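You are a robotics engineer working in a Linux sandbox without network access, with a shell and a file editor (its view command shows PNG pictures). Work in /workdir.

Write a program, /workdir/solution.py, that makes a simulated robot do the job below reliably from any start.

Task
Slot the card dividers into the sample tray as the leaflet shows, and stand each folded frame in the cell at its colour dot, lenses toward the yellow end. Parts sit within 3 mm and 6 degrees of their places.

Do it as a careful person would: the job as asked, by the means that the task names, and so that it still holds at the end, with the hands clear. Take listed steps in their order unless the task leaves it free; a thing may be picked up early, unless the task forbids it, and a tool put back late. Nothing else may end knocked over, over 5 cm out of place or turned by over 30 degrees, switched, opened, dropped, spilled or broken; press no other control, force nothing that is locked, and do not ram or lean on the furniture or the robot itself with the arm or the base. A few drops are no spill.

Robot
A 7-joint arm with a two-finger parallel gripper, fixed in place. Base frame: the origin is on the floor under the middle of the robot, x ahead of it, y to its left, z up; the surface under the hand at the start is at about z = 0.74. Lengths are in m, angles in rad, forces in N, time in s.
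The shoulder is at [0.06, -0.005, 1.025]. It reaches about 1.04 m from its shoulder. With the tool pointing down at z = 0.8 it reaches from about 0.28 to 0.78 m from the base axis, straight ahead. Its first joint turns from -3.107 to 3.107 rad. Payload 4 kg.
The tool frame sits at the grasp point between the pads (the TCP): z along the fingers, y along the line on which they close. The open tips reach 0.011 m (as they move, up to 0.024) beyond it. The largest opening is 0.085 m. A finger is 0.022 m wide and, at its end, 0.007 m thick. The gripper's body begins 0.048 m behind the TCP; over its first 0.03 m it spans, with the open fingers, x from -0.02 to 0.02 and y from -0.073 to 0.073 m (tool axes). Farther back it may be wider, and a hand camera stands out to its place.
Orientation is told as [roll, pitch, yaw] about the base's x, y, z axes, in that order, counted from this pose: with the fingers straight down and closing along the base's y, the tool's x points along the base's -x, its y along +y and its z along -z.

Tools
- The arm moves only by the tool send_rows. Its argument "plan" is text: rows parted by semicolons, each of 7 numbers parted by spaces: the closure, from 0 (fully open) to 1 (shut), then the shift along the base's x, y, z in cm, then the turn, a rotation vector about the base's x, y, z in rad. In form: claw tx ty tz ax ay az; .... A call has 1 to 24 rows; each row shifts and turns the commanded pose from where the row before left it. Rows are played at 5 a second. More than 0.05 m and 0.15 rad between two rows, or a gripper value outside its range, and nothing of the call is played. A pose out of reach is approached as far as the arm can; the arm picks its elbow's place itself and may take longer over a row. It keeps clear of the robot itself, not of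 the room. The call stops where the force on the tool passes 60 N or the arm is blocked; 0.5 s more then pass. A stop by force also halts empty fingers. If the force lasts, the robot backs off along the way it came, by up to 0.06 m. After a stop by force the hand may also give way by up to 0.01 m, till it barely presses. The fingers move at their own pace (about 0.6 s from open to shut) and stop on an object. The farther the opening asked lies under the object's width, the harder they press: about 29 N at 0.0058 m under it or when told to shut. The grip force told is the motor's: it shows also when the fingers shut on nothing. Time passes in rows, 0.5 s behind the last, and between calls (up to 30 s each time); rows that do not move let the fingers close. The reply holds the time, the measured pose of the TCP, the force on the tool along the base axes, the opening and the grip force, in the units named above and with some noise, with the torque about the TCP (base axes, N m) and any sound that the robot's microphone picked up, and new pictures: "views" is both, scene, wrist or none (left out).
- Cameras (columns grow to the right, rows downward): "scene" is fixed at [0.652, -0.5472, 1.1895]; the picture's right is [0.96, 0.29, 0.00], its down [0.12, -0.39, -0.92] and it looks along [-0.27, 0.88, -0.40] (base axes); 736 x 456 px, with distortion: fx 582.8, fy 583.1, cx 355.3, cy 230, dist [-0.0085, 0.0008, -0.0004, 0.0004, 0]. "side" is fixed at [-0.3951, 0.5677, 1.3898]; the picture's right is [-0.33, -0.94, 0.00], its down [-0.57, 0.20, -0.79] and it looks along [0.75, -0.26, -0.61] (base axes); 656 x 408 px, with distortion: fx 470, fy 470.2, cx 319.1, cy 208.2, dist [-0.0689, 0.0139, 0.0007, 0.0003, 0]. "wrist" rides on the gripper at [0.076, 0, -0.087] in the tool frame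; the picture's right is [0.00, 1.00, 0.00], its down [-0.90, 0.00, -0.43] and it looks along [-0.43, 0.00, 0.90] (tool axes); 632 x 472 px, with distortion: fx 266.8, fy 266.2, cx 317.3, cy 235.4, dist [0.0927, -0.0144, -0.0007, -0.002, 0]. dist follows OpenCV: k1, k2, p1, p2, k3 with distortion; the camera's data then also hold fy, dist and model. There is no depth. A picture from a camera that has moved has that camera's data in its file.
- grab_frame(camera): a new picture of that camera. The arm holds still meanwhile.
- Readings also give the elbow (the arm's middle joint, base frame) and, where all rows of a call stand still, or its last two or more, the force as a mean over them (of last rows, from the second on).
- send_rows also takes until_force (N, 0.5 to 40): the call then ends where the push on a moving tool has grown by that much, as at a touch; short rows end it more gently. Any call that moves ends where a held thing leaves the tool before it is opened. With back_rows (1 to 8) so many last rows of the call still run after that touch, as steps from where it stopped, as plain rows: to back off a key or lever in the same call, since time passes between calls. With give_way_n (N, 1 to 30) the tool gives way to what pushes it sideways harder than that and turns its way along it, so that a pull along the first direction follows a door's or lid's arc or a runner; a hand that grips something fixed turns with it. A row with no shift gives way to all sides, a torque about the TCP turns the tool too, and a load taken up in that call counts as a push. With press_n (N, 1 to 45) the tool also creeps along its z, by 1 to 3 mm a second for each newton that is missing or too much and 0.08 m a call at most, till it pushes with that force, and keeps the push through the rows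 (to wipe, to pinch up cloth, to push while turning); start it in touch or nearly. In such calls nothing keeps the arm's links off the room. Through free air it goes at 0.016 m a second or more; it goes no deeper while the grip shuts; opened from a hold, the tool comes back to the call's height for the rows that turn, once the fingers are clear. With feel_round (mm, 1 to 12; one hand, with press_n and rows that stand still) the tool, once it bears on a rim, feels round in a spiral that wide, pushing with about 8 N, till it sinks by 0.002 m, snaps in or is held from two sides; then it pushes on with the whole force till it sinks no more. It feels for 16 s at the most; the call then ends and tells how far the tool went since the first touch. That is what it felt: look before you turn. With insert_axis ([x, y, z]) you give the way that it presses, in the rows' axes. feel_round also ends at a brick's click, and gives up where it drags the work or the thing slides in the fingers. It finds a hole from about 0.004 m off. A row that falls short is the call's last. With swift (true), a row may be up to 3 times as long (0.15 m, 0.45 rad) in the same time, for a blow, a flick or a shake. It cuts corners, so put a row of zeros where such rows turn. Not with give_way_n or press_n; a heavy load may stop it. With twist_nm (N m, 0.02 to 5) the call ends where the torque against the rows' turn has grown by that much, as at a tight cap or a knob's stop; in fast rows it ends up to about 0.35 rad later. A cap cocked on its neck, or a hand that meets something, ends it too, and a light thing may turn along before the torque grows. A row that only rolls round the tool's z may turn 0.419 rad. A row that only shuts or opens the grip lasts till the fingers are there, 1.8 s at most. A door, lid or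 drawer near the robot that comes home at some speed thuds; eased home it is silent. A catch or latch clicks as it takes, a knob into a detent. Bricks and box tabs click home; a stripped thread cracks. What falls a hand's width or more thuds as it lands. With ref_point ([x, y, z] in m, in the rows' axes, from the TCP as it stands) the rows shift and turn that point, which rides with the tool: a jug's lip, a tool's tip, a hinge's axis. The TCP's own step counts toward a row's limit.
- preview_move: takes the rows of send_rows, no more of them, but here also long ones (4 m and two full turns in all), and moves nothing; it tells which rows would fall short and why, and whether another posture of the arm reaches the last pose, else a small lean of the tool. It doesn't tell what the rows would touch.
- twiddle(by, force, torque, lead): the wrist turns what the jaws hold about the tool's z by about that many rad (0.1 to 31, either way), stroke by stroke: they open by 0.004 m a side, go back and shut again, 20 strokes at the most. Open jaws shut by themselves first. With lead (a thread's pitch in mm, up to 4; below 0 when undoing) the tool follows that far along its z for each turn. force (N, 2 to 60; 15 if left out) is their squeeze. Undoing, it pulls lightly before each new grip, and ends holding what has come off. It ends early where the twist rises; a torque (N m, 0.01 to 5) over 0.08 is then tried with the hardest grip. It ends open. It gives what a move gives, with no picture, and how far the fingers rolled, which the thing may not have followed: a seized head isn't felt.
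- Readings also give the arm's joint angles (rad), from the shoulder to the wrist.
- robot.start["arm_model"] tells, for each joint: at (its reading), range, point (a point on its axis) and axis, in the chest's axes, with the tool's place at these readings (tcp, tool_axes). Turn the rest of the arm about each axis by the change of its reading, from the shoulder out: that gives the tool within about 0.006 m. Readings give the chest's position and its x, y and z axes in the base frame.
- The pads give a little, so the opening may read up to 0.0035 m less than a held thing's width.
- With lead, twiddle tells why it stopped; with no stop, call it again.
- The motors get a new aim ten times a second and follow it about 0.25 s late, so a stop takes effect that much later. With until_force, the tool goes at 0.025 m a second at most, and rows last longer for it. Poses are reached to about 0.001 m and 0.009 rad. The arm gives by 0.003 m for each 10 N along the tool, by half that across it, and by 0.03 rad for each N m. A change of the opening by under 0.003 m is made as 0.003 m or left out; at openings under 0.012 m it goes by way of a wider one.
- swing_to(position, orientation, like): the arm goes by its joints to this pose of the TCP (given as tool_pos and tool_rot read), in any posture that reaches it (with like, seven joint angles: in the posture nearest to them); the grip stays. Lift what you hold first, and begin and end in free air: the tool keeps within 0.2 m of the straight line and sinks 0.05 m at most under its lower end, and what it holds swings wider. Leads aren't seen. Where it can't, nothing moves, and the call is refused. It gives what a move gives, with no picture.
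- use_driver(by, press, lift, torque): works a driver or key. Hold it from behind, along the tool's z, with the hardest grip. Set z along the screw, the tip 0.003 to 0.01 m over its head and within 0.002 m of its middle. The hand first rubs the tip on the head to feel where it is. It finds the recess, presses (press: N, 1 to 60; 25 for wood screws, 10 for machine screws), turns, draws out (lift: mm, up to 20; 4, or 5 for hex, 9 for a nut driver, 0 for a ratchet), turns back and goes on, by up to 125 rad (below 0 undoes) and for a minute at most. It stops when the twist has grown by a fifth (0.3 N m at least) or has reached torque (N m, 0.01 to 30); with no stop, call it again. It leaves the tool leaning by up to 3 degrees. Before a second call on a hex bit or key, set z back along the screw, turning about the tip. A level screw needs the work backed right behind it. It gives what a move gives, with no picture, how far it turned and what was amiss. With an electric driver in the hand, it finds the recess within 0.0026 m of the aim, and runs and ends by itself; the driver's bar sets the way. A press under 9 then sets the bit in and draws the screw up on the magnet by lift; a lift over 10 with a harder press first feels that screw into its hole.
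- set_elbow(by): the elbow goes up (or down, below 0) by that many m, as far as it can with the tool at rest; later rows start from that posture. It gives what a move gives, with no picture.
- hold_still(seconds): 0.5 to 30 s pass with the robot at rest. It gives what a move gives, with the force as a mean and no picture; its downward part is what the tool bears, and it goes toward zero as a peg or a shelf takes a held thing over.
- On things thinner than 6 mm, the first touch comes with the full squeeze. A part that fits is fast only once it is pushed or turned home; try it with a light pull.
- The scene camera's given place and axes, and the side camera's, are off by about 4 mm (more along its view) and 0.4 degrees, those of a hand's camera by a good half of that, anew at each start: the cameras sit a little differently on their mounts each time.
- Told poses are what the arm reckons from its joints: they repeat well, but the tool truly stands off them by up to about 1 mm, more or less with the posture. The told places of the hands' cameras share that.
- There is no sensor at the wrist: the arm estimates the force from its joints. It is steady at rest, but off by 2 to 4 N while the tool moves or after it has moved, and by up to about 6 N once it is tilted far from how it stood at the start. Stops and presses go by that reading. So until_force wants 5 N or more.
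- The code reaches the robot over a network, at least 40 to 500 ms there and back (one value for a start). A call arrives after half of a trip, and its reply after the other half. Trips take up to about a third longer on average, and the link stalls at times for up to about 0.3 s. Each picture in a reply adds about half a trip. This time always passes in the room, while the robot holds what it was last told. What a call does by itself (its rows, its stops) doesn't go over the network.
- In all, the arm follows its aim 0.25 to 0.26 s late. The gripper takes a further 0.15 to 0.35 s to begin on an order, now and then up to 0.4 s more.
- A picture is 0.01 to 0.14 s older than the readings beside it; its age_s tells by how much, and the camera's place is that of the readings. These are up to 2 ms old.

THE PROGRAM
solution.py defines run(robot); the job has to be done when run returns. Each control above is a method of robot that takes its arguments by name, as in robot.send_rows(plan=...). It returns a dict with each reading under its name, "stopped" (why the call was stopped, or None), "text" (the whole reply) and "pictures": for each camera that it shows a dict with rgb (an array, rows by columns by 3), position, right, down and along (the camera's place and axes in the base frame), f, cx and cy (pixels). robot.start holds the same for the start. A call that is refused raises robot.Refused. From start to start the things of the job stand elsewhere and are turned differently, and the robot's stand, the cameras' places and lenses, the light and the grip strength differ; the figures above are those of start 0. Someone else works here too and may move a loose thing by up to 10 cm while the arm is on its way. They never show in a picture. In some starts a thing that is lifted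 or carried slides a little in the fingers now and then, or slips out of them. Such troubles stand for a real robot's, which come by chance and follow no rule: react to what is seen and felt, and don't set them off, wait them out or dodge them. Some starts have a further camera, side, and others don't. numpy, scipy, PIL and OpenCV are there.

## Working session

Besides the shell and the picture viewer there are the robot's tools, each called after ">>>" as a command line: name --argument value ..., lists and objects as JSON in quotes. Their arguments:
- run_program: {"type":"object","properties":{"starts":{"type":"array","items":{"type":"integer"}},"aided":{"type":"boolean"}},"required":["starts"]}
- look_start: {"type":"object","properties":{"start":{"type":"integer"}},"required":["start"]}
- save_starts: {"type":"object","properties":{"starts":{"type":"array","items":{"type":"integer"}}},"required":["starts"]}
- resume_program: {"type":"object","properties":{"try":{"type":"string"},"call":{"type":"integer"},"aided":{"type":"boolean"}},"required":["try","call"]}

Start 0 reads:
time_s: 0.0
tool_pos: [0.4639, 0.1856, 1.0623]
tool_rot: [0.0, -0.002, 0.002]
contact_force: [0.0, 0.0, 0.0]
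torque: [0.0, 0.0, 0.0]
grip_width: 0.0851
grasp_force: 0.0
joint angles: [0.042, 0.382, -0.579, 1.396, 0.209, 1.422, 2.524]
elbow: [0.2141, 0.0, 1.417]
chest position: [-0.0, 0.0001, 1.025]
chest axes: [[1.0, 0.0004, 0.0], [-0.0004, 1.0, 0.0], [0.0, 0.0, 1.0]]
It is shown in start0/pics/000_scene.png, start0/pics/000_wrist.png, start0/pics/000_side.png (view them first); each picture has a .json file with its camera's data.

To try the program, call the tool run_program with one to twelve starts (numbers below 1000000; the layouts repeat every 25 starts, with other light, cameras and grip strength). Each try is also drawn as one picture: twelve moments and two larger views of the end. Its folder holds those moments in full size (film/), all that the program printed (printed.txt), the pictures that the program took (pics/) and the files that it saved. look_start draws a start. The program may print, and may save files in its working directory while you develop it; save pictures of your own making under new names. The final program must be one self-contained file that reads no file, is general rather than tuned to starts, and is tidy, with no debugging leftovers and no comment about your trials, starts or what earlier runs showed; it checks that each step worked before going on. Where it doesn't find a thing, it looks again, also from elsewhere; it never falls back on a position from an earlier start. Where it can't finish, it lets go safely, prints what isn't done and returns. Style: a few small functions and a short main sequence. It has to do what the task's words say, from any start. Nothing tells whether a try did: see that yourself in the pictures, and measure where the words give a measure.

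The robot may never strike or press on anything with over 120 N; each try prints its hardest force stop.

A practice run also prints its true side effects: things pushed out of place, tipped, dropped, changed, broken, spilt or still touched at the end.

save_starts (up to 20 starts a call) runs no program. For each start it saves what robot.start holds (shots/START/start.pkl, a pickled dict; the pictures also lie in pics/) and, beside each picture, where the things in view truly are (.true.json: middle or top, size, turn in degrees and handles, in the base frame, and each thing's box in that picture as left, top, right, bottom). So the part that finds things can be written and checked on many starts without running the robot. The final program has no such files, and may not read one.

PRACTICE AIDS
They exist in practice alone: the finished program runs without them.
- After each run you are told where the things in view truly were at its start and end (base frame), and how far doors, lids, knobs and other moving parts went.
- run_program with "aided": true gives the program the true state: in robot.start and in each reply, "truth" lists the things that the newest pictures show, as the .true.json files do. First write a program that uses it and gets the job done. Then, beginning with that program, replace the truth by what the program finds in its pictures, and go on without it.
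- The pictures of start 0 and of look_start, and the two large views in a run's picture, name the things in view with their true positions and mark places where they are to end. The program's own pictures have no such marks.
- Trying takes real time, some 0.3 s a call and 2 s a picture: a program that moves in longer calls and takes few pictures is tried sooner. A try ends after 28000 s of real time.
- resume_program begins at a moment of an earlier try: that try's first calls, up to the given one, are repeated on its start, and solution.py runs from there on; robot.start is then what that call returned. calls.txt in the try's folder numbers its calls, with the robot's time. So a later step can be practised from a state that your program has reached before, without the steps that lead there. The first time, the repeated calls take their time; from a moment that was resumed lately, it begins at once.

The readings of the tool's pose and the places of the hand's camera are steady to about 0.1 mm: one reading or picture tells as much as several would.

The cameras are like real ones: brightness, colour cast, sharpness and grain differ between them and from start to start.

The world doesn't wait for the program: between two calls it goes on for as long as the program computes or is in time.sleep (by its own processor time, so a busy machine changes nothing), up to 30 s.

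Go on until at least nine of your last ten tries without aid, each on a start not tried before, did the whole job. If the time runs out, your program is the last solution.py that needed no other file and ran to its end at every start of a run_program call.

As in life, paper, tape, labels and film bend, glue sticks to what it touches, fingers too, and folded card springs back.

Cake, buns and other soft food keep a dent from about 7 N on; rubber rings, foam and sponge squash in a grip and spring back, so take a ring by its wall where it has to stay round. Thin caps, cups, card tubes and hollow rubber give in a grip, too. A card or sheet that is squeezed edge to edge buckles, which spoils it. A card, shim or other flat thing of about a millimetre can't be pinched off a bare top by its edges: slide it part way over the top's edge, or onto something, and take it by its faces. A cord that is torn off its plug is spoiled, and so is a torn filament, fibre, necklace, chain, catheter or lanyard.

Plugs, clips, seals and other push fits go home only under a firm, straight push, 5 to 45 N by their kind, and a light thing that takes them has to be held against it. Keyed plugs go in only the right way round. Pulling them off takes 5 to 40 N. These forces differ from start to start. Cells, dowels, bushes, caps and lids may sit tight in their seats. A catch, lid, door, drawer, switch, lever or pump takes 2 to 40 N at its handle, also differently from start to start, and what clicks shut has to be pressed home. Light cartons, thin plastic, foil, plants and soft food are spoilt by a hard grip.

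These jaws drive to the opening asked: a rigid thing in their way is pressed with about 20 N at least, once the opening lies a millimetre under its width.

```bash
cd /workdir; ls -laR . | head -50; cat start0/pics/*.json; nproc; python3 -c "import cv2, scipy, numpy; print(cv2.__version__, scipy.__version__, numpy.__version__)"; python3 --version
```

```text
.:
total 16
drwxr-xr-x  4 agent agent 4096 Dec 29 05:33 .
drwxr-xr-x 22 root  root  4096 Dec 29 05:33 ..
drwxr-xr-x  2 agent agent 4096 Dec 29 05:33 pics
drwxr-xr-x  3 agent agent 4096 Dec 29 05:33 start0

./pics:
total 8
drwxr-xr-x 2 agent agent 4096 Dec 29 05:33 .
drwxr-xr-x 4 agent agent 4096 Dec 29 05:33 ..

./start0:
total 12
drwxr-xr-x 3 agent agent 4096 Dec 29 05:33 .
drwxr-xr-x 4 agent agent 4096 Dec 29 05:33 ..
drwxr-xr-x 2 agent agent 4096 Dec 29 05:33 pics

./start0/pics:
total 1316
drwxr-xr-x 2 agent agent   4096 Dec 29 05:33 .
drwxr-xr-x 3 agent agent   4096 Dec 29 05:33 ..
-rw-r--r-- 1 agent agent    275 Jan  1  1970 000_scene.json
-rw-r--r-- 1 agent agent 492530 Jan  1  1970 000_scene.png
-rw-r--r-- 1 agent agent    277 Jan  1  1970 000_side.json
-rw-r--r-- 1 agent agent 427564 Jan  1  1970 000_side.png
-rw-r--r-- 1 agent agent    274 Jan  1  1970 000_wrist.json
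-rw-r--r-- 1 agent agent 398736 Jan  1  1970 000_wrist.png
{"position": [0.652, -0.5472, 1.1895], "right": [0.9566, 0.2913, 0.0], "down": [0.1175, -0.3859, -0.915], "along": [-0.2666, 0.8753, -0.4034], "f": 582.8, "cx": 355.3, "cy": 230.0, "fy": 583.1, "dist": [-0.0085, 0.0008, -0.0004, 0.0004, 0], "model": "radial", "age_s": 0.099}{"position": [-0.3951, 0.5677, 1.3898], "right": [-0.3339, -0.9426, 0.0], "down": [-0.5749, 0.2037, -0.7924], "along": [0.747, -0.2646, -0.6099], "f": 470.0, "cx": 319.1, "cy": 208.2, "fy": 470.2, "dist": [-0.0689, 0.0139, 0.0007, 0.0003, 0], "model": "radial", "age_s": 0.122}{"position": [0.3881, 0.1854, 1.1487], "right": [-0.0018, 1.0, 0.0001], "down": [0.9018, 0.0016, 0.4322], "along": [0.4322, 0.0008, -0.9018], "f": 266.8, "cx": 317.3, "cy": 235.4, "fy": 266.2, "dist": [0.0927, -0.0144, -0.0007, -0.002, 0], "model": "radial", "age_s": 0.015}2
4.12.0 1.16.1 2.3.5
Python 3.13.15
```

View /workdir/start0/pics/000_scene.png

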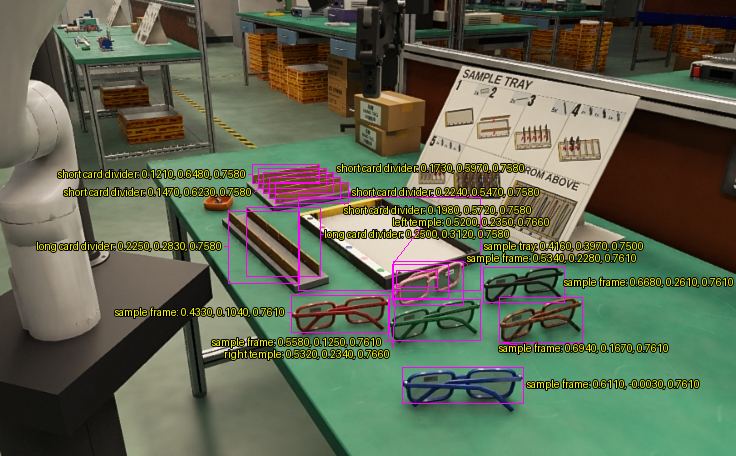

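View /workdir/start0/pics/000_wrist.png

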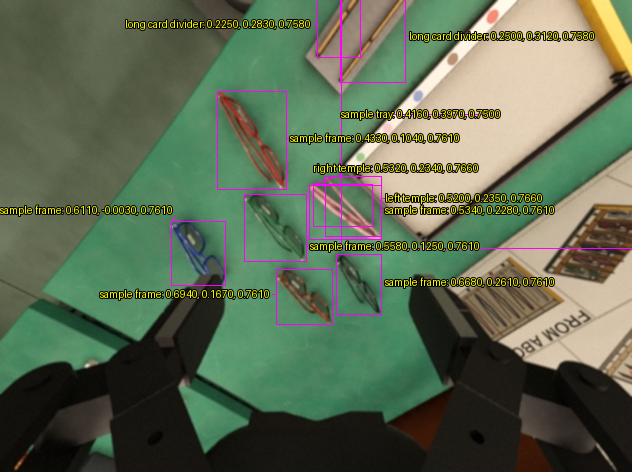

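View /workdir/start0/pics/000_side.png

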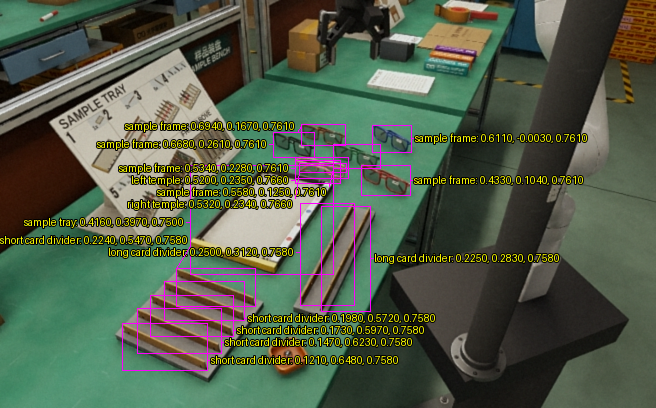

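>>> save_starts --starts '[0,1,2,3,4,5,6,7,8,9,10,11,12]'

```text
shots/0: start.pkl, pics/000_scene.true.json, pics/000_wrist.true.json, pics/000_side.true.json
shots/1: start.pkl, pics/000_scene.true.json, pics/000_wrist.true.json, pics/000_side.true.json
shots/2: start.pkl, pics/000_scene.true.json, pics/000_wrist.true.json, pics/000_side.true.json
shots/3: start.pkl, pics/000_scene.true.json, pics/000_wrist.true.json, pics/000_side.true.json
shots/4: start.pkl, pics/000_scene.true.json, pics/000_wrist.true.json, pics/000_side.true.json
shots/5: start.pkl, pics/000_scene.true.json, pics/000_wrist.true.json, pics/000_side.true.json
shots/6: start.pkl, pics/000_scene.true.json, pics/000_wrist.true.json, pics/000_side.true.json
shots/7: start.pkl, pics/000_scene.true.json, pics/000_wrist.true.json, pics/000_side.true.json
shots/8: start.pkl, pics/000_scene.true.json, pics/000_wrist.true.json, pics/000_side.true.json
shots/9: start.pkl, pics/000_scene.true.json, pics/000_wrist.true.json, pics/000_side.true.json
shots/10: start.pkl, pics/000_scene.true.json, pics/000_wrist.true.json, pics/000_side.true.json
shots/11: start.pkl, pics/000_scene.true.json, pics/000_wrist.true.json, pics/000_side.true.json
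shots/12: start.pkl, pics/000_scene.true.json, pics/000_wrist.true.json, pics/000_side.true.json
```

>>> save_starts --starts '[13,14,15,16,17,18,19,20,21,22,23,24]'

```text
shots/13: start.pkl, pics/000_scene.true.json, pics/000_wrist.true.json, pics/000_side.true.json
shots/14: start.pkl, pics/000_scene.true.json, pics/000_wrist.true.json, pics/000_side.true.json
shots/15: start.pkl, pics/000_scene.true.json, pics/000_wrist.true.json, pics/000_side.true.json
shots/16: start.pkl, pics/000_scene.true.json, pics/000_wrist.true.json, pics/000_side.true.json
shots/17: start.pkl, pics/000_scene.true.json, pics/000_wrist.true.json, pics/000_side.true.json
shots/18: start.pkl, pics/000_scene.true.json, pics/000_wrist.true.json, pics/000_side.true.json
shots/19: start.pkl, pics/000_scene.true.json, pics/000_wrist.true.json, pics/000_side.true.json
shots/20: start.pkl, pics/000_scene.true.json, pics/000_wrist.true.json, pics/000_side.true.json
shots/21: start.pkl, pics/000_scene.true.json, pics/000_wrist.true.json, pics/000_side.true.json
shots/22: start.pkl, pics/000_scene.true.json, pics/000_wrist.true.json, pics/000_side.true.json
shots/23: start.pkl, pics/000_scene.true.json, pics/000_wrist.true.json, pics/000_side.true.json
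shots/24: start.pkl, pics/000_scene.true.json, pics/000_wrist.true.json, pics/000_side.true.json
```

```bash
cd /workdir; ls -R shots/0; cat shots/0/pics/000_scene.true.json; python3 -c "
import pickle
d=pickle.load(open('shots/0/start.pkl','rb'))
for k,v in d.items():
    if k=='pictures':
        for c,p in v.items(): print(c,{a:(b if a!='rgb' else b.shape) for a,b in p.items()})
    else: print(k,v)
"
```

```text
shots/0:
pics
start.pkl

shots/0/pics:
000_scene.json
000_scene.png
000_scene.true.json
000_side.json
000_side.png
000_side.true.json
000_wrist.json
000_wrist.png
000_wrist.true.json
{"time_s": 0.0, "things": [{"name": "sample tray", "centre": [0.416, 0.397, 0.75], "size": [0.312, 0.192, 0.02], "yaw": -42.0, "tilt": 0, "foot_top_z": [0.74, 0.76], "box": [298, 197, 480, 290]}, {"name": "long card divider", "centre": [0.225, 0.283, 0.758], "size": [0.294, 0.002, 0.028], "yaw": -41.0, "tilt": 0, "foot_top_z": [0.744, 0.772], "box": [228, 211, 299, 283]}, {"name": "long card divider", "centre": [0.25, 0.312, 0.758], "size": [0.294, 0.002, 0.028], "yaw": -41.0, "tilt": 0, "foot_top_z": [0.744, 0.772], "box": [246, 207, 320, 276]}, {"name": "short card divider", "centre": [0.121, 0.648, 0.758], "size": [0.168, 0.002, 0.028], "yaw": 45.0, "tilt": 0, "foot_top_z": [0.744, 0.772], "box": [252, 164, 319, 183]}, {"name": "short card divider", "centre": [0.147, 0.623, 0.758], "size": [0.168, 0.002, 0.028], "yaw": 45.0, "tilt": 0, "foot_top_z": [0.744, 0.772], "box": [258, 168, 326, 188]}, {"name": "short card divider", "centre": [0.173, 0.597, 0.758], "size": [0.168, 0.002, 0.028], "yaw": 45.0, "tilt": 0, "foot_top_z": [0.744, 0.772], "box": [263, 172, 333, 193]}, {"name": "short card divider", "centre": [0.198, 0.572, 0.758], "size": [0.168, 0.002, 0.028], "yaw": 45.0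, "tilt": 0, "foot_top_z": [0.744, 0.772], "box": [269, 177, 340, 198]}, {"name": "short card divider", "centre": [0.224, 0.547, 0.758], "size": [0.168, 0.002, 0.028], "yaw": 45.0, "tilt": 0, "foot_top_z": [0.744, 0.772], "box": [275, 182, 348, 203]}, {"name": "sample frame", "centre": [0.668, 0.261, 0.761], "size": [0.137, 0.013, 0.043], "yaw": -145.0, "tilt": 0, "foot_top_z": [0.74, 0.783], "box": [483, 267, 564, 302]}, {"name": "sample frame", "centre": [0.433, 0.104, 0.761], "size": [0.137, 0.013, 0.043], "yaw": -148.0, "tilt": 0, "foot_top_z": [0.74, 0.783], "box": [291, 295, 389, 332]}, {"name": "sample frame", "centre": [0.694, 0.167, 0.761], "size": [0.137, 0.013, 0.043], "yaw": -138.0, "tilt": 0, "foot_top_z": [0.74, 0.783], "box": [499, 297, 582, 342]}, {"name": "sample frame", "centre": [0.611, -0.003, 0.761], "size": [0.137, 0.013, 0.043], "yaw": -158.0, "tilt": 0, "foot_top_z": [0.74, 0.783], "box": [402, 367, 523, 403]}, {"name": "sample frame", "centre": [0.534, 0.228, 0.761], "size": [0.137, 0.013, 0.043], "yaw": 52.0, "tilt": 0, "foot_top_z": [0.74, 0.783], "box": [393, 261, 463, 305]}, {"name": "sample frame", "centre": [0.558, 0.125, 0.761], "size": [0.137, 0.013, 0.043], "yaw": -142.0, "tilt": 0, "foot_top_z": [0.74, 0.783], "box": [388, 299, 480, 340]}, {"name": "left temple", "centre": [0.52, 0.235, 0.766], "handles": [[0.52, 0.235, 0.772]], "moves": "turns", "axis": [0.0, 0.0, -1.0], "pivot": [0.57, 0.284, 0.772], "now": 8.0, "shut_open": [8.0, 90.0], "box": [392, 264, 448, 298]}, {"name": "right temple", "centre": [0.532, 0.234, 0.766], "handles": [[0.532, 0.235, 0.772]], "moves": "turns", "axis": [0.0, 0.0, 1.0], "pivot": [0.489, 0.179, 0.772], "now": 0.0, "shut_open": [0.0, 90.0], "box": [396, 270, 437, 287]}]}stopped None
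text time_s: 0.0
tool_pos: [0.4639, 0.1856, 1.0623]
tool_rot: [0.0, -0.002, 0.002]
contact_force: [0.0, 0.0, 0.0]
torque: [0.0, 0.0, 0.0]
grip_width: 0.0851
grasp_force: 0.0
joint angles: [0.042, 0.382, -0.579, 1.396, 0.209, 1.422, 2.524]
elbow: [0.2141, 0.0, 1.417]
chest position: [-0.0, 0.0001, 1.025]
chest axes: [[1.0, 0.0004, 0.0], [-0.0004, 1.0, 0.0], [0.0, 0.0, 1.0]]
time_s 0.0
tool_pos [0.4639, 0.1856, 1.0623]
tool_rot [0.0, -0.002, 0.002]
contact_force [0.0, 0.0, 0.0]
torque [0.0, 0.0, 0.0]
grip_width 0.0851
grasp_force 0.0
joint angles [0.042, 0.382, -0.579, 1.396, 0.209, 1.422, 2.524]
elbow [0.2141, 0.0, 1.417]
chest position [-0.0, 0.0001, 1.025]
chest axes [[1.0, 0.0004, 0.0], [-0.0004, 1.0, 0.0], [0.0, 0.0, 1.0]]
scene {'position': array([ 0.652 , -0.5472,  1.1895]), 'right': array([0.9566, 0.2913, 0.    ]), 'down': array([ 0.1175, -0.3859, -0.915 ]), 'along': array([-0.2666,  0.8753, -0.4034]), 'f': 582.8, 'cx': 355.3, 'cy': 230.0, 'fy': 583.1, 'dist': array([-0.0085,  0.0008, -0.0004,  0.0004,  0.    ]), 'model': 'radial', 'age_s': 0.099, 'rgb': (456, 736, 3)}
wrist {'position': array([0.3881, 0.1854, 1.1487]), 'right': array([-1.8e-03,  1.0e+00,  1.0e-04]), 'down': array([0.9018, 0.0016, 0.4322]), 'along': array([ 4.322e-01,  8.000e-04, -9.018e-01]), 'f': 266.8, 'cx': 317.3, 'cy': 235.4, 'fy': 266.2, 'dist': array([ 0.0927, -0.0144, -0.0007, -0.002 ,  0.    ]), 'model': 'radial', 'age_s': 0.015, 'rgb': (472, 632, 3)}
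side {'position': array([-0.3951,  0.5677,  1.3898]), 'right': array([-0.3339, -0.9426,  0.    ]), 'down': array([-0.5749,  0.2037, -0.7924]), 'along': array([ 0.747 , -0.2646, -0.6099]), 'f': 470.0, 'cx': 319.1, 'cy': 208.2, 'fy': 470.2, 'dist': array([-0.0689,  0.0139,  0.0007,  0.0003,  0.    ]), 'model': 'radial', 'age_s': 0.122, 'rgb': (408, 656, 3)}
arm_model {'at': [0.04189, 0.38188, -0.57893, 1.39696, 0.20874, 1.42297, 2.52427], 'range': [[-3.05433, 3.05433], [-2.19911, 2.19911], [-3.05433, 3.05433], [0.03491, 2.53073], [-3.05433, 3.05433], [-2.04204, 2.04204], [-3.05433, 3.05433]], 'point': [[0.06, 0.0, -0.1284], [0.0602, -0.0054, 0.0], [0.1388, -0.0085, 0.1952], [0.2137, 0.0, 0.3918], [0.3783, 0.1247, 0.3625], [0.4636, 0.1855, 0.3469], [0.4637, 0.1856, 0.1795]], 'axis': [[0.0, 0.0, 1.0], [-0.0418, 0.9991, 0.0], [-0.3723, -0.0156, -0.928], [-0.5423, 0.8151, 0.2039], [-0.8062, -0.5731, 0.1467], [-0.5795, 0.815, -0.001], [-0.0012, 0.0004, 1.0]], 'slides': [False, False, False, False, False, False, False], 'tcp': [0.4638, 0.1855, 0.0374], 'tool_axes': [[-1.0, -0.0009, -0.0012], [-0.0009, 1.0, -0.0004], [0.0012, -0.0004, -1.0]]}
```

```bash
cd /workdir; mkdir -p v; python3 -c "
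import cv2, numpy as np
for c in ['scene','side','wrist']:
    im=cv2.imread(f'shots/0/pics/000_{c}.png')
    cv2.imwrite(f'v/{c}0.png',cv2.resize(im,None,fx=2.4,fy=2.4,interpolation=cv2.INTER_CUBIC))
"
python3 -c "
import json,pickle
for s in range(25):
    d=pickle.load(open(f'shots/{s}/start.pkl','rb'))
    print('---',s,d['tool_pos'],d['tool_rot'],list(d['pictures']), d['arm_model']['point'][1], d['chest position'])
    T={}
    for c in ['scene','side','wrist']:
        try:
            for t in json.load(open(f'shots/{s}/pics/000_{c}.true.json'))['things']:
                T[(t['name'],tuple(t['centre']))]=t
        except Exception as e: print(e)
    from collections import Counter
    print(Counter(k[0] for k in T))
    seen=set()
    for k,t in T.items():
        if k[0] in seen: continue
        seen.add(k[0]); print('   ',k[0],t['centre'],t.get('size'),t.get('yaw'),t.get('foot_top_z'),t.get('now'))
"
```

```text
--- 0 [0.4639, 0.1856, 1.0623] [0.0, -0.002, 0.002] ['scene', 'wrist', 'side'] [0.0602, -0.0054, 0.0] [-0.0, 0.0001, 1.025]
Counter({'sample frame': 6, 'short card divider': 5, 'long card divider': 2, 'sample tray': 1, 'left temple': 1, 'right temple': 1})
    sample tray [0.416, 0.397, 0.75] [0.312, 0.192, 0.02] -42.0 [0.74, 0.76] None
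    long card divider [0.225, 0.283, 0.758] [0.294, 0.002, 0.028] -41.0 [0.744, 0.772] None
    short card divider [0.121, 0.648, 0.758] [0.168, 0.002, 0.028] 45.0 [0.744, 0.772] None
    sample frame [0.668, 0.261, 0.761] [0.137, 0.013, 0.043] -145.0 [0.74, 0.783] None
    left temple [0.52, 0.235, 0.766] None None None 8.0
    right temple [0.532, 0.234, 0.766] None None None 0.0
--- 1 [0.3485, 0.3, 1.0203] [-0.002, 0.0, 0.0] ['scene', 'wrist', 'side'] [0.0637, -0.0039, 0.0] [0.0002, 0.0002, 1.0249]
Counter({'sample frame': 6, 'short card divider': 5, 'long card divider': 2, 'sample tray': 1, 'long divider holder': 1, 'left temple': 1})
    sample tray [0.499, 0.384, 0.75] [0.312, 0.192, 0.02] -58.0 [0.74, 0.76] None
    long card divider [0.298, 0.269, 0.758] [0.294, 0.002, 0.028] -39.0 [0.744, 0.772] None
    short card divider [0.215, 0.669, 0.758] [0.168, 0.002, 0.028] 79.0 [0.744, 0.772] None
    sample frame [0.713, 0.211, 0.761] [0.137, 0.013, 0.043] -137.0 [0.74, 0.783] None
    long divider holder [0.31, 0.284, 0.746] [0.316, 0.06, 0.013] -39.0 [0.74, 0.753] None
    left temple [0.519, 0.109, 0.766] None None None 8.0
--- 2 [0.4318, 0.0735, 1.0548] [0.0, -0.001, 0.0] ['scene', 'wrist', 'side'] [0.0566, -0.0042, 0.0] [-0.0001, -0.0001, 1.0249]
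Counter({'sample frame': 6, 'short card divider': 5, 'long card divider': 2, 'sample tray': 1, 'right temple': 1, 'left temple': 1})
    sample tray [0.563, 0.392, 0.75] [0.312, 0.192, 0.02] -43.0 [0.74, 0.76] None
    long card divider [0.399, 0.269, 0.758] [0.294, 0.002, 0.028] -50.0 [0.744, 0.772] None
    short card divider [0.288, 0.642, 0.758] [0.168, 0.002, 0.028] 41.0 [0.744, 0.772] None
    sample frame [0.792, 0.233, 0.761] [0.137, 0.013, 0.043] -151.0 [0.74, 0.783] None
    right temple [0.623, 0.145, 0.766] None None None 0.0
    left temple [0.635, 0.143, 0.766] None None None 8.0
--- 3 [0.5428, -0.0295, 0.9781] [0.0, -0.002, 0.002] ['scene', 'wrist', 'side'] [0.0621, -0.0049, 0.0] [-0.0, 0.0, 1.0248]
Counter({'sample frame': 6, 'short card divider': 5, 'long card divider': 2, 'sample tray': 1, 'right temple': 1, 'left temple': 1})
    sample tray [0.49, 0.379, 0.75] [0.312, 0.192, 0.02] -59.0 [0.74, 0.76] None
    long card divider [0.338, 0.23, 0.758] [0.294, 0.002, 0.028] -43.0 [0.744, 0.772] None
    short card divider [0.23, 0.65, 0.758] [0.168, 0.002, 0.028] 13.0 [0.744, 0.772] None
    sample frame [0.756, 0.172, 0.761] [0.137, 0.013, 0.043] 41.0 [0.74, 0.783] None
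    right temple [0.626, 0.023, 0.766] None None None 0.0
    left temple [0.637, 0.019, 0.766] None None None 8.0
--- 4 [0.421, 0.3435, 0.9819] [0.0, 0.0, 0.002] ['scene', 'wrist', 'side'] [0.0636, -0.004, 0.0] [0.0, 0.0, 1.025]
Counter({'sample frame': 6, 'short card divider': 5, 'long card divider': 2, 'sample tray': 1, 'long divider holder': 1, 'right temple': 1})
    sample tray [0.415, 0.36, 0.75] [0.312, 0.192, 0.02] -46.0 [0.74, 0.76] None
    long card divider [0.273, 0.181, 0.758] [0.294, 0.002, 0.028] -41.0 [0.744, 0.772] None
    short card divider [0.172, 0.628, 0.758] [0.168, 0.002, 0.028] 66.0 [0.744, 0.772] None
    sample frame [0.655, 0.162, 0.761] [0.137, 0.013, 0.043] -140.0 [0.74, 0.783] None
    long divider holder [0.286, 0.196, 0.746] [0.316, 0.06, 0.013] -41.0 [0.74, 0.753] None
    right temple [0.614, 0.207, 0.766] None None None 0.0
--- 5 [0.5431, 0.0183, 0.993] [0.0, 0.0, 0.0] ['scene', 'wrist', 'side'] [0.0575, -0.0047, 0.0] [0.0001, 0.0001, 1.025]
Counter({'sample frame': 6, 'short card divider': 5, 'long card divider': 2, 'sample tray': 1, 'left temple': 1, 'right temple': 1})
    sample tray [0.377, 0.348, 0.75] [0.312, 0.192, 0.02] -43.0 [0.74, 0.76] None
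    long card divider [0.283, 0.193, 0.758] [0.294, 0.002, 0.028] -42.0 [0.744, 0.772] None
    short card divider [0.167, 0.656, 0.758] [0.168, 0.002, 0.028] 12.0 [0.744, 0.772] None
    sample frame [0.713, 0.354, 0.761] [0.137, 0.013, 0.043] 44.0 [0.74, 0.783] None
    left temple [0.542, 0.03, 0.766] None None None 8.0
    right temple [0.53, 0.03, 0.766] None None None 0.0
--- 6 [0.4961, 0.0554, 0.9796] [0.0, 0.0, 0.0] ['scene', 'wrist', 'side'] [0.0574, -0.0047, 0.0] [-0.0001, 0.0, 1.0248]
Counter({'sample frame': 6, 'short card divider': 5, 'long card divider': 2, 'sample tray': 1, 'right temple': 1, 'left temple': 1})
    sample tray [0.447, 0.312, 0.75] [0.312, 0.192, 0.02] -43.0 [0.74, 0.76] None
    long card divider [0.278, 0.175, 0.758] [0.294, 0.002, 0.028] -40.0 [0.744, 0.772] None
    short card divider [0.176, 0.561, 0.758] [0.168, 0.002, 0.028] 54.0 [0.744, 0.772] None
    sample frame [0.619, 0.082, 0.761] [0.137, 0.013, 0.043] -133.0 [0.74, 0.783] None
    right temple [0.517, 0.11, 0.766] None None None 0.0
    left temple [0.505, 0.114, 0.766] None None None 8.0
--- 7 [0.2935, 0.3541, 1.0192] [0.002, 0.0, 0.0] ['scene', 'wrist', 'side'] [0.0645, -0.003, 0.0] [-0.0002, -0.0001, 1.0247]
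Counter({'sample frame': 6, 'short card divider': 5, 'long card divider': 2, 'sample tray': 1, 'long divider holder': 1, 'steel test ball': 1})
    sample tray [0.416, 0.391, 0.75] [0.312, 0.192, 0.02] -65.0 [0.74, 0.76] None
    long card divider [0.26, 0.203, 0.758] [0.294, 0.002, 0.028] -38.0 [0.744, 0.772] None
    short card divider [0.194, 0.705, 0.758] [0.168, 0.002, 0.028] 38.0 [0.744, 0.772] None
    sample frame [0.731, 0.243, 0.761] [0.137, 0.013, 0.043] -162.0 [0.74, 0.783] None
    long divider holder [0.272, 0.218, 0.746] [0.316, 0.06, 0.013] -38.0 [0.74, 0.753] None
    steel test ball [0.106, 0.415, 0.752] [0.016, 0.016, 0.016] -73.0 [0.744, 0.76] None
--- 8 [0.3745, 0.3148, 1.0171] [0.0, 0.0, 0.0] ['scene', 'wrist', 'side'] [0.0637, -0.0039, 0.0] [-0.0, -0.0, 1.0249]
Counter({'sample frame': 6, 'short card divider': 5, 'long card divider': 2, 'sample tray': 1, 'steel test ball': 1, 'odds tin': 1})
    sample tray [0.534, 0.312, 0.75] [0.312, 0.192, 0.02] -44.0 [0.74, 0.76] None
    long card divider [0.38, 0.175, 0.758] [0.294, 0.002, 0.028] -41.0 [0.744, 0.772] None
    short card divider [0.287, 0.585, 0.758] [0.168, 0.002, 0.028] 38.0 [0.744, 0.772] None
    sample frame [0.83, 0.153, 0.761] [0.137, 0.013, 0.043] -145.0 [0.74, 0.783] None
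    steel test ball [0.269, 0.37, 0.752] [0.016, 0.016, 0.016] -51.0 [0.744, 0.76] None
    odds tin [0.269, 0.37, 0.749] [0.052, 0.052, 0.018] -51.0 [0.74, 0.758] None
--- 9 [0.4485, 0.1034, 1.043] [0.003, -0.002, 0.002] ['scene', 'wrist', 'side'] [0.057, -0.0045, 0.0] [0.0, 0.0, 1.0249]
Counter({'sample frame': 6, 'short card divider': 5, 'long card divider': 2, 'sample tray': 1, 'right temple': 1, 'left temple': 1})
    sample tray [0.38, 0.388, 0.75] [0.312, 0.192, 0.02] -42.0 [0.74, 0.76] None
    long card divider [0.24, 0.207, 0.758] [0.294, 0.002, 0.028] -47.0 [0.744, 0.772] None
    short card divider [0.111, 0.666, 0.758] [0.168, 0.002, 0.028] 54.0 [0.744, 0.772] None
    sample frame [0.633, 0.186, 0.761] [0.137, 0.013, 0.043] 88.0 [0.74, 0.783] None
    right temple [0.45, 0.108, 0.766] None None None 0.0
    left temple [0.462, 0.105, 0.766] None None None 8.0
--- 10 [0.4588, -0.029, 1.0685] [0.0, -0.002, -0.002] ['scene', 'wrist', 'side'] [0.0645, 0.0029, 0.0] [0.0001, -0.0001, 1.0248]
Counter({'sample frame': 6, 'short card divider': 5, 'long card divider': 2, 'sample tray': 1, 'long divider holder': 1, 'right temple': 1})
    sample tray [0.556, -0.029, 0.75] [0.312, 0.192, 0.02] -88.0 [0.74, 0.76] None
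    long card divider [0.345, -0.019, 0.758] [0.294, 0.002, 0.028] -103.0 [0.744, 0.772] None
    short card divider [0.638, 0.326, 0.758] [0.168, 0.002, 0.028] -19.0 [0.744, 0.772] None
    sample frame [0.655, -0.351, 0.761] [0.137, 0.013, 0.043] 174.0 [0.74, 0.783] None
    long divider holder [0.364, -0.024, 0.746] [0.316, 0.06, 0.013] -103.0 [0.74, 0.753] None
    right temple [0.377, -0.274, 0.766] None None None 0.0
--- 11 [0.2702, 0.3718, 0.9889] [0.002, 0.0, 0.002] ['scene', 'wrist', 'side'] [0.0646, -0.0027, 0.0] [-0.0001, -0.0, 1.0249]
Counter({'sample frame': 6, 'short card divider': 5, 'long card divider': 2, 'sample tray': 1, 'long divider holder': 1, 'steel test ball': 1})
    sample tray [0.444, 0.421, 0.75] [0.312, 0.192, 0.02] -51.0 [0.74, 0.76] None
    long card divider [0.301, 0.25, 0.758] [0.294, 0.002, 0.028] -45.0 [0.744, 0.772] None
    short card divider [0.158, 0.634, 0.758] [0.168, 0.002, 0.028] 45.0 [0.744, 0.772] None
    sample frame [0.704, 0.251, 0.761] [0.137, 0.013, 0.043] 66.0 [0.74, 0.783] None
    long divider holder [0.315, 0.264, 0.746] [0.316, 0.06, 0.013] -45.0 [0.74, 0.753] None
    steel test ball [0.103, 0.425, 0.752] [0.016, 0.016, 0.016] -44.0 [0.744, 0.76] None
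--- 12 [0.1212, 0.4437, 1.0527] [0.001, 0.0, 0.0] ['scene', 'wrist', 'side'] [0.0653, -0.0007, 0.0] [0.0001, -0.0, 1.0248]
Counter({'sample frame': 6, 'short card divider': 5, 'long card divider': 2, 'sample tray': 1, 'steel test ball': 1, 'odds tin': 1})
    sample tray [0.438, 0.426, 0.75] [0.312, 0.192, 0.02] -44.0 [0.74, 0.76] None
    long card divider [0.295, 0.246, 0.758] [0.294, 0.002, 0.028] -45.0 [0.744, 0.772] None
    short card divider [0.172, 0.632, 0.758] [0.168, 0.002, 0.028] 43.0 [0.744, 0.772] None
    sample frame [0.723, 0.166, 0.761] [0.137, 0.013, 0.043] 41.0 [0.74, 0.783] None
    steel test ball [0.107, 0.468, 0.752] [0.016, 0.016, 0.016] -45.0 [0.744, 0.76] None
    odds tin [0.107, 0.468, 0.749] [0.052, 0.052, 0.018] -45.0 [0.74, 0.758] None
--- 13 [0.4709, 0.2704, 1.0414] [0.0, 0.0, -0.002] ['scene', 'wrist', 'side'] [0.0621, -0.0049, 0.0] [-0.0002, 0.0001, 1.0247]
Counter({'sample frame': 6, 'short card divider': 5, 'long card divider': 2, 'sample tray': 1, 'right temple': 1, 'left temple': 1})
    sample tray [0.416, 0.476, 0.75] [0.312, 0.192, 0.02] -35.0 [0.74, 0.76] None
    long card divider [0.215, 0.333, 0.758] [0.294, 0.002, 0.028] -52.0 [0.744, 0.772] None
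    short card divider [0.117, 0.771, 0.758] [0.168, 0.002, 0.028] 41.0 [0.744, 0.772] None
    sample frame [0.693, 0.249, 0.761] [0.137, 0.013, 0.043] 107.0 [0.74, 0.783] None
    right temple [0.445, 0.175, 0.766] None None None 0.0
    left temple [0.456, 0.172, 0.766] None None None 8.0
--- 14 [0.0678, 0.4545, 1.0352] [0.002, 0.002, 0.0] ['scene', 'wrist', 'side'] [0.0654, -0.0003, 0.0] [-0.0002, 0.0001, 1.0246]
Counter({'sample frame': 6, 'short card divider': 5, 'long card divider': 2, 'sample tray': 1, 'steel test ball': 1, 'odds tin': 1})
    sample tray [0.393, 0.507, 0.75] [0.312, 0.192, 0.02] -58.0 [0.74, 0.76] None
    long card divider [0.211, 0.329, 0.758] [0.294, 0.002, 0.028] -44.0 [0.744, 0.772] None
    short card divider [0.092, 0.738, 0.758] [0.168, 0.002, 0.028] 36.0 [0.744, 0.772] None
    sample frame [0.623, 0.262, 0.761] [0.137, 0.013, 0.043] -131.0 [0.74, 0.783] None
    steel test ball [0.032, 0.506, 0.752] [0.016, 0.016, 0.016] -30.0 [0.744, 0.76] None
    odds tin [0.032, 0.506, 0.749] [0.052, 0.052, 0.018] -30.0 [0.74, 0.758] None
--- 15 [0.1307, 0.4417, 1.0435] [0.002, 0.0, 0.002] ['scene', 'wrist', 'side'] [0.0652, -0.0012, 0.0] [-0.0001, -0.0001, 1.0248]
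Counter({'sample frame': 6, 'short card divider': 5, 'long card divider': 2, 'sample tray': 1, 'steel test ball': 1, 'odds tin': 1})
    sample tray [0.459, 0.345, 0.75] [0.312, 0.192, 0.02] -46.0 [0.74, 0.76] None
    long card divider [0.269, 0.252, 0.758] [0.294, 0.002, 0.028] -49.0 [0.744, 0.772] None
    short card divider [0.223, 0.667, 0.758] [0.168, 0.002, 0.028] 26.0 [0.744, 0.772] None
    sample frame [0.621, 0.241, 0.761] [0.137, 0.013, 0.043] 40.0 [0.74, 0.783] None
    steel test ball [0.146, 0.425, 0.752] [0.016, 0.016, 0.016] -77.0 [0.744, 0.76] None
    odds tin [0.146, 0.425, 0.749] [0.052, 0.052, 0.018] -77.0 [0.74, 0.758] None
--- 16 [0.31, 0.3741, 1.0335] [0.0, -0.002, 0.0] ['scene', 'wrist', 'side'] [0.0645, -0.003, 0.0] [0.0001, 0.0001, 1.0245]
Counter({'sample frame': 6, 'short card divider': 5, 'long card divider': 2, 'sample tray': 1, 'long divider holder': 1, 'steel test ball': 1})
    sample tray [0.437, 0.39, 0.75] [0.312, 0.192, 0.02] -54.0 [0.74, 0.76] None
    long card divider [0.32, 0.241, 0.758] [0.294, 0.002, 0.028] -45.0 [0.744, 0.772] None
    short card divider [0.137, 0.626, 0.758] [0.168, 0.002, 0.028] 72.0 [0.744, 0.772] None
    sample frame [0.69, 0.159, 0.761] [0.137, 0.013, 0.043] -146.0 [0.74, 0.783] None
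    long divider holder [0.334, 0.255, 0.746] [0.316, 0.06, 0.013] -45.0 [0.74, 0.753] None
    steel test ball [0.133, 0.411, 0.752] [0.016, 0.016, 0.016] -69.0 [0.744, 0.76] None
--- 17 [0.4585, 0.05, 1.0703] [0.0, 0.0, 0.0] ['scene', 'wrist', 'side'] [0.0569, -0.0044, 0.0] [0.0001, 0.0, 1.0249]
Counter({'sample frame': 6, 'short card divider': 5, 'long card divider': 2, 'sample tray': 1, 'left temple': 1, 'right temple': 1})
    sample tray [0.445, 0.345, 0.75] [0.312, 0.192, 0.02] -35.0 [0.74, 0.76] None
    long card divider [0.296, 0.177, 0.758] [0.294, 0.002, 0.028] -53.0 [0.744, 0.772] None
    short card divider [0.235, 0.645, 0.758] [0.168, 0.002, 0.028] 34.0 [0.744, 0.772] None
    sample frame [0.753, 0.131, 0.761] [0.137, 0.013, 0.043] -137.0 [0.74, 0.783] None
    left temple [0.513, 0.073, 0.766] None None None 8.0
    right temple [0.525, 0.075, 0.766] None None None 0.0
--- 18 [-0.0058, 0.4592, 1.0041] [-0.001, 0.0, 0.002] ['scene', 'wrist', 'side'] [0.0653, 0.0005, 0.0] [0.0001, 0.0, 1.0248]
Counter({'sample frame': 6, 'short card divider': 5, 'long card divider': 2, 'sample tray': 1, 'steel test ball': 1, 'odds tin': 1})
    sample tray [0.411, 0.42, 0.75] [0.312, 0.192, 0.02] -48.0 [0.74, 0.76] None
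    long card divider [0.257, 0.292, 0.758] [0.294, 0.002, 0.028] -47.0 [0.744, 0.772] None
    short card divider [0.189, 0.718, 0.758] [0.168, 0.002, 0.028] 24.0 [0.744, 0.772] None
    sample frame [0.763, 0.312, 0.761] [0.137, 0.013, 0.043] -149.0 [0.74, 0.783] None
    steel test ball [0.089, 0.518, 0.752] [0.016, 0.016, 0.016] -51.0 [0.744, 0.76] None
    odds tin [0.089, 0.518, 0.749] [0.052, 0.052, 0.018] -51.0 [0.74, 0.758] None
--- 19 [0.4206, 0.1426, 1.0402] [0.0, -0.002, 0.002] ['scene', 'wrist', 'side'] [0.0583, -0.0051, 0.0] [-0.0001, 0.0003, 1.0249]
Counter({'sample frame': 6, 'short card divider': 5, 'long card divider': 2, 'sample tray': 1, 'left temple': 1, 'long divider holder': 1})
    sample tray [0.587, 0.464, 0.75] [0.312, 0.192, 0.02] -54.0 [0.74, 0.76] None
    long card divider [0.433, 0.307, 0.758] [0.294, 0.002, 0.028] -38.0 [0.744, 0.772] None
    short card divider [0.255, 0.672, 0.758] [0.168, 0.002, 0.028] 43.0 [0.744, 0.772] None
    sample frame [0.744, 0.315, 0.761] [0.137, 0.013, 0.043] -122.0 [0.74, 0.783] None
    left temple [0.616, 0.197, 0.766] None None None 8.0
    long divider holder [0.445, 0.322, 0.746] [0.316, 0.06, 0.013] -38.0 [0.74, 0.753] None
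--- 20 [0.5408, -0.058, 1.0014] [0.0, 0.0, 0.002] ['scene', 'wrist', 'side'] [0.0616, -0.0051, 0.0] [0.0001, 0.0001, 1.0246]
Counter({'sample frame': 6, 'short card divider': 5, 'long card divider': 2, 'sample tray': 1, 'left temple': 1, 'right temple': 1})
    sample tray [0.559, 0.306, 0.75] [0.312, 0.192, 0.02] -42.0 [0.74, 0.76] None
    long card divider [0.33, 0.179, 0.758] [0.294, 0.002, 0.028] -46.0 [0.744, 0.772] None
    short card divider [0.232, 0.553, 0.758] [0.168, 0.002, 0.028] 77.0 [0.744, 0.772] None
    sample frame [0.754, 0.055, 0.761] [0.137, 0.013, 0.043] -136.0 [0.74, 0.783] None
    left temple [0.581, 0.008, 0.766] None None None 8.0
    right temple [0.57, 0.014, 0.766] None None None 0.0
--- 21 [0.1562, 0.4325, 1.0349] [0.0, 0.0, -0.002] ['scene', 'wrist', 'side'] [0.0652, -0.0013, 0.0] [-0.0001, 0.0001, 1.0247]
Counter({'sample frame': 6, 'short card divider': 5, 'long card divider': 2, 'sample tray': 1, 'steel test ball': 1, 'odds tin': 1})
    sample tray [0.454, 0.471, 0.75] [0.312, 0.192, 0.02] -63.0 [0.74, 0.76] None
    long card divider [0.315, 0.309, 0.758] [0.294, 0.002, 0.028] -47.0 [0.744, 0.772] None
    short card divider [0.185, 0.74, 0.758] [0.168, 0.002, 0.028] 29.0 [0.744, 0.772] None
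    sample frame [0.739, 0.261, 0.761] [0.137, 0.013, 0.043] -139.0 [0.74, 0.783] None
    steel test ball [0.161, 0.503, 0.752] [0.016, 0.016, 0.016] -32.0 [0.744, 0.76] None
    odds tin [0.161, 0.503, 0.749] [0.052, 0.052, 0.018] -32.0 [0.74, 0.758] None
--- 22 [0.3983, 0.364, 1.0007] [0.002, -0.002, 0.0] ['scene', 'wrist', 'side'] [0.0638, -0.0038, 0.0] [0.0002, -0.0, 1.0247]
Counter({'sample frame': 6, 'short card divider': 5, 'long card divider': 2, 'sample tray': 1, 'long divider holder': 1, 'left temple': 1})
    sample tray [0.395, 0.365, 0.75] [0.312, 0.192, 0.02] -46.0 [0.74, 0.76] None
    long card divider [0.217, 0.276, 0.758] [0.294, 0.002, 0.028] -48.0 [0.744, 0.772] None
    short card divider [0.111, 0.635, 0.758] [0.168, 0.002, 0.028] 65.0 [0.744, 0.772] None
    sample frame [0.608, 0.159, 0.761] [0.137, 0.013, 0.043] 50.0 [0.74, 0.783] None
    long divider holder [0.231, 0.289, 0.746] [0.316, 0.06, 0.013] -48.0 [0.74, 0.753] None
    left temple [0.587, 0.259, 0.766] None None None 8.0
--- 23 [0.2123, 0.3775, 0.9852] [0.0, 0.0, 0.0] ['scene', 'wrist', 'side'] [0.065, -0.0021, 0.0] [-0.0001, 0.0002, 1.0247]
Counter({'sample frame': 6, 'short card divider': 5, 'long card divider': 2, 'sample tray': 1, 'long divider holder': 1, 'steel test ball': 1})
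    sample tray [0.455, 0.503, 0.75] [0.312, 0.192, 0.02] -36.0 [0.74, 0.76] None
    long card divider [0.281, 0.345, 0.758] [0.294, 0.002, 0.028] -45.0 [0.744, 0.772] None
    short card divider [0.141, 0.719, 0.758] [0.168, 0.002, 0.028] 59.0 [0.744, 0.772] None
    sample frame [0.802, 0.332, 0.761] [0.137, 0.013, 0.043] -18.0 [0.74, 0.783] None
    long divider holder [0.295, 0.358, 0.746] [0.316, 0.06, 0.013] -45.0 [0.74, 0.753] None
    steel test ball [0.094, 0.534, 0.752] [0.016, 0.016, 0.016] -56.0 [0.744, 0.76] None
--- 24 [0.4626, 0.2851, 0.984] [0.002, 0.0, 0.0] ['scene', 'wrist', 'side'] [0.0621, -0.005, 0.0] [-0.0001, 0.0, 1.0247]
Counter({'sample frame': 6, 'short card divider': 5, 'long card divider': 2, 'sample tray': 1, 'right temple': 1, 'left temple': 1})
    sample tray [0.396, 0.455, 0.75] [0.312, 0.192, 0.02] -58.0 [0.74, 0.76] None
    long card divider [0.295, 0.244, 0.758] [0.294, 0.002, 0.028] -38.0 [0.744, 0.772] None
    short card divider [0.168, 0.743, 0.758] [0.168, 0.002, 0.028] 53.0 [0.744, 0.772] None
    sample frame [0.617, 0.338, 0.761] [0.137, 0.013, 0.043] -136.0 [0.74, 0.783] None
    right temple [0.491, 0.167, 0.766] None None None 0.0
    left temple [0.503, 0.166, 0.766] None None None 8.0
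```

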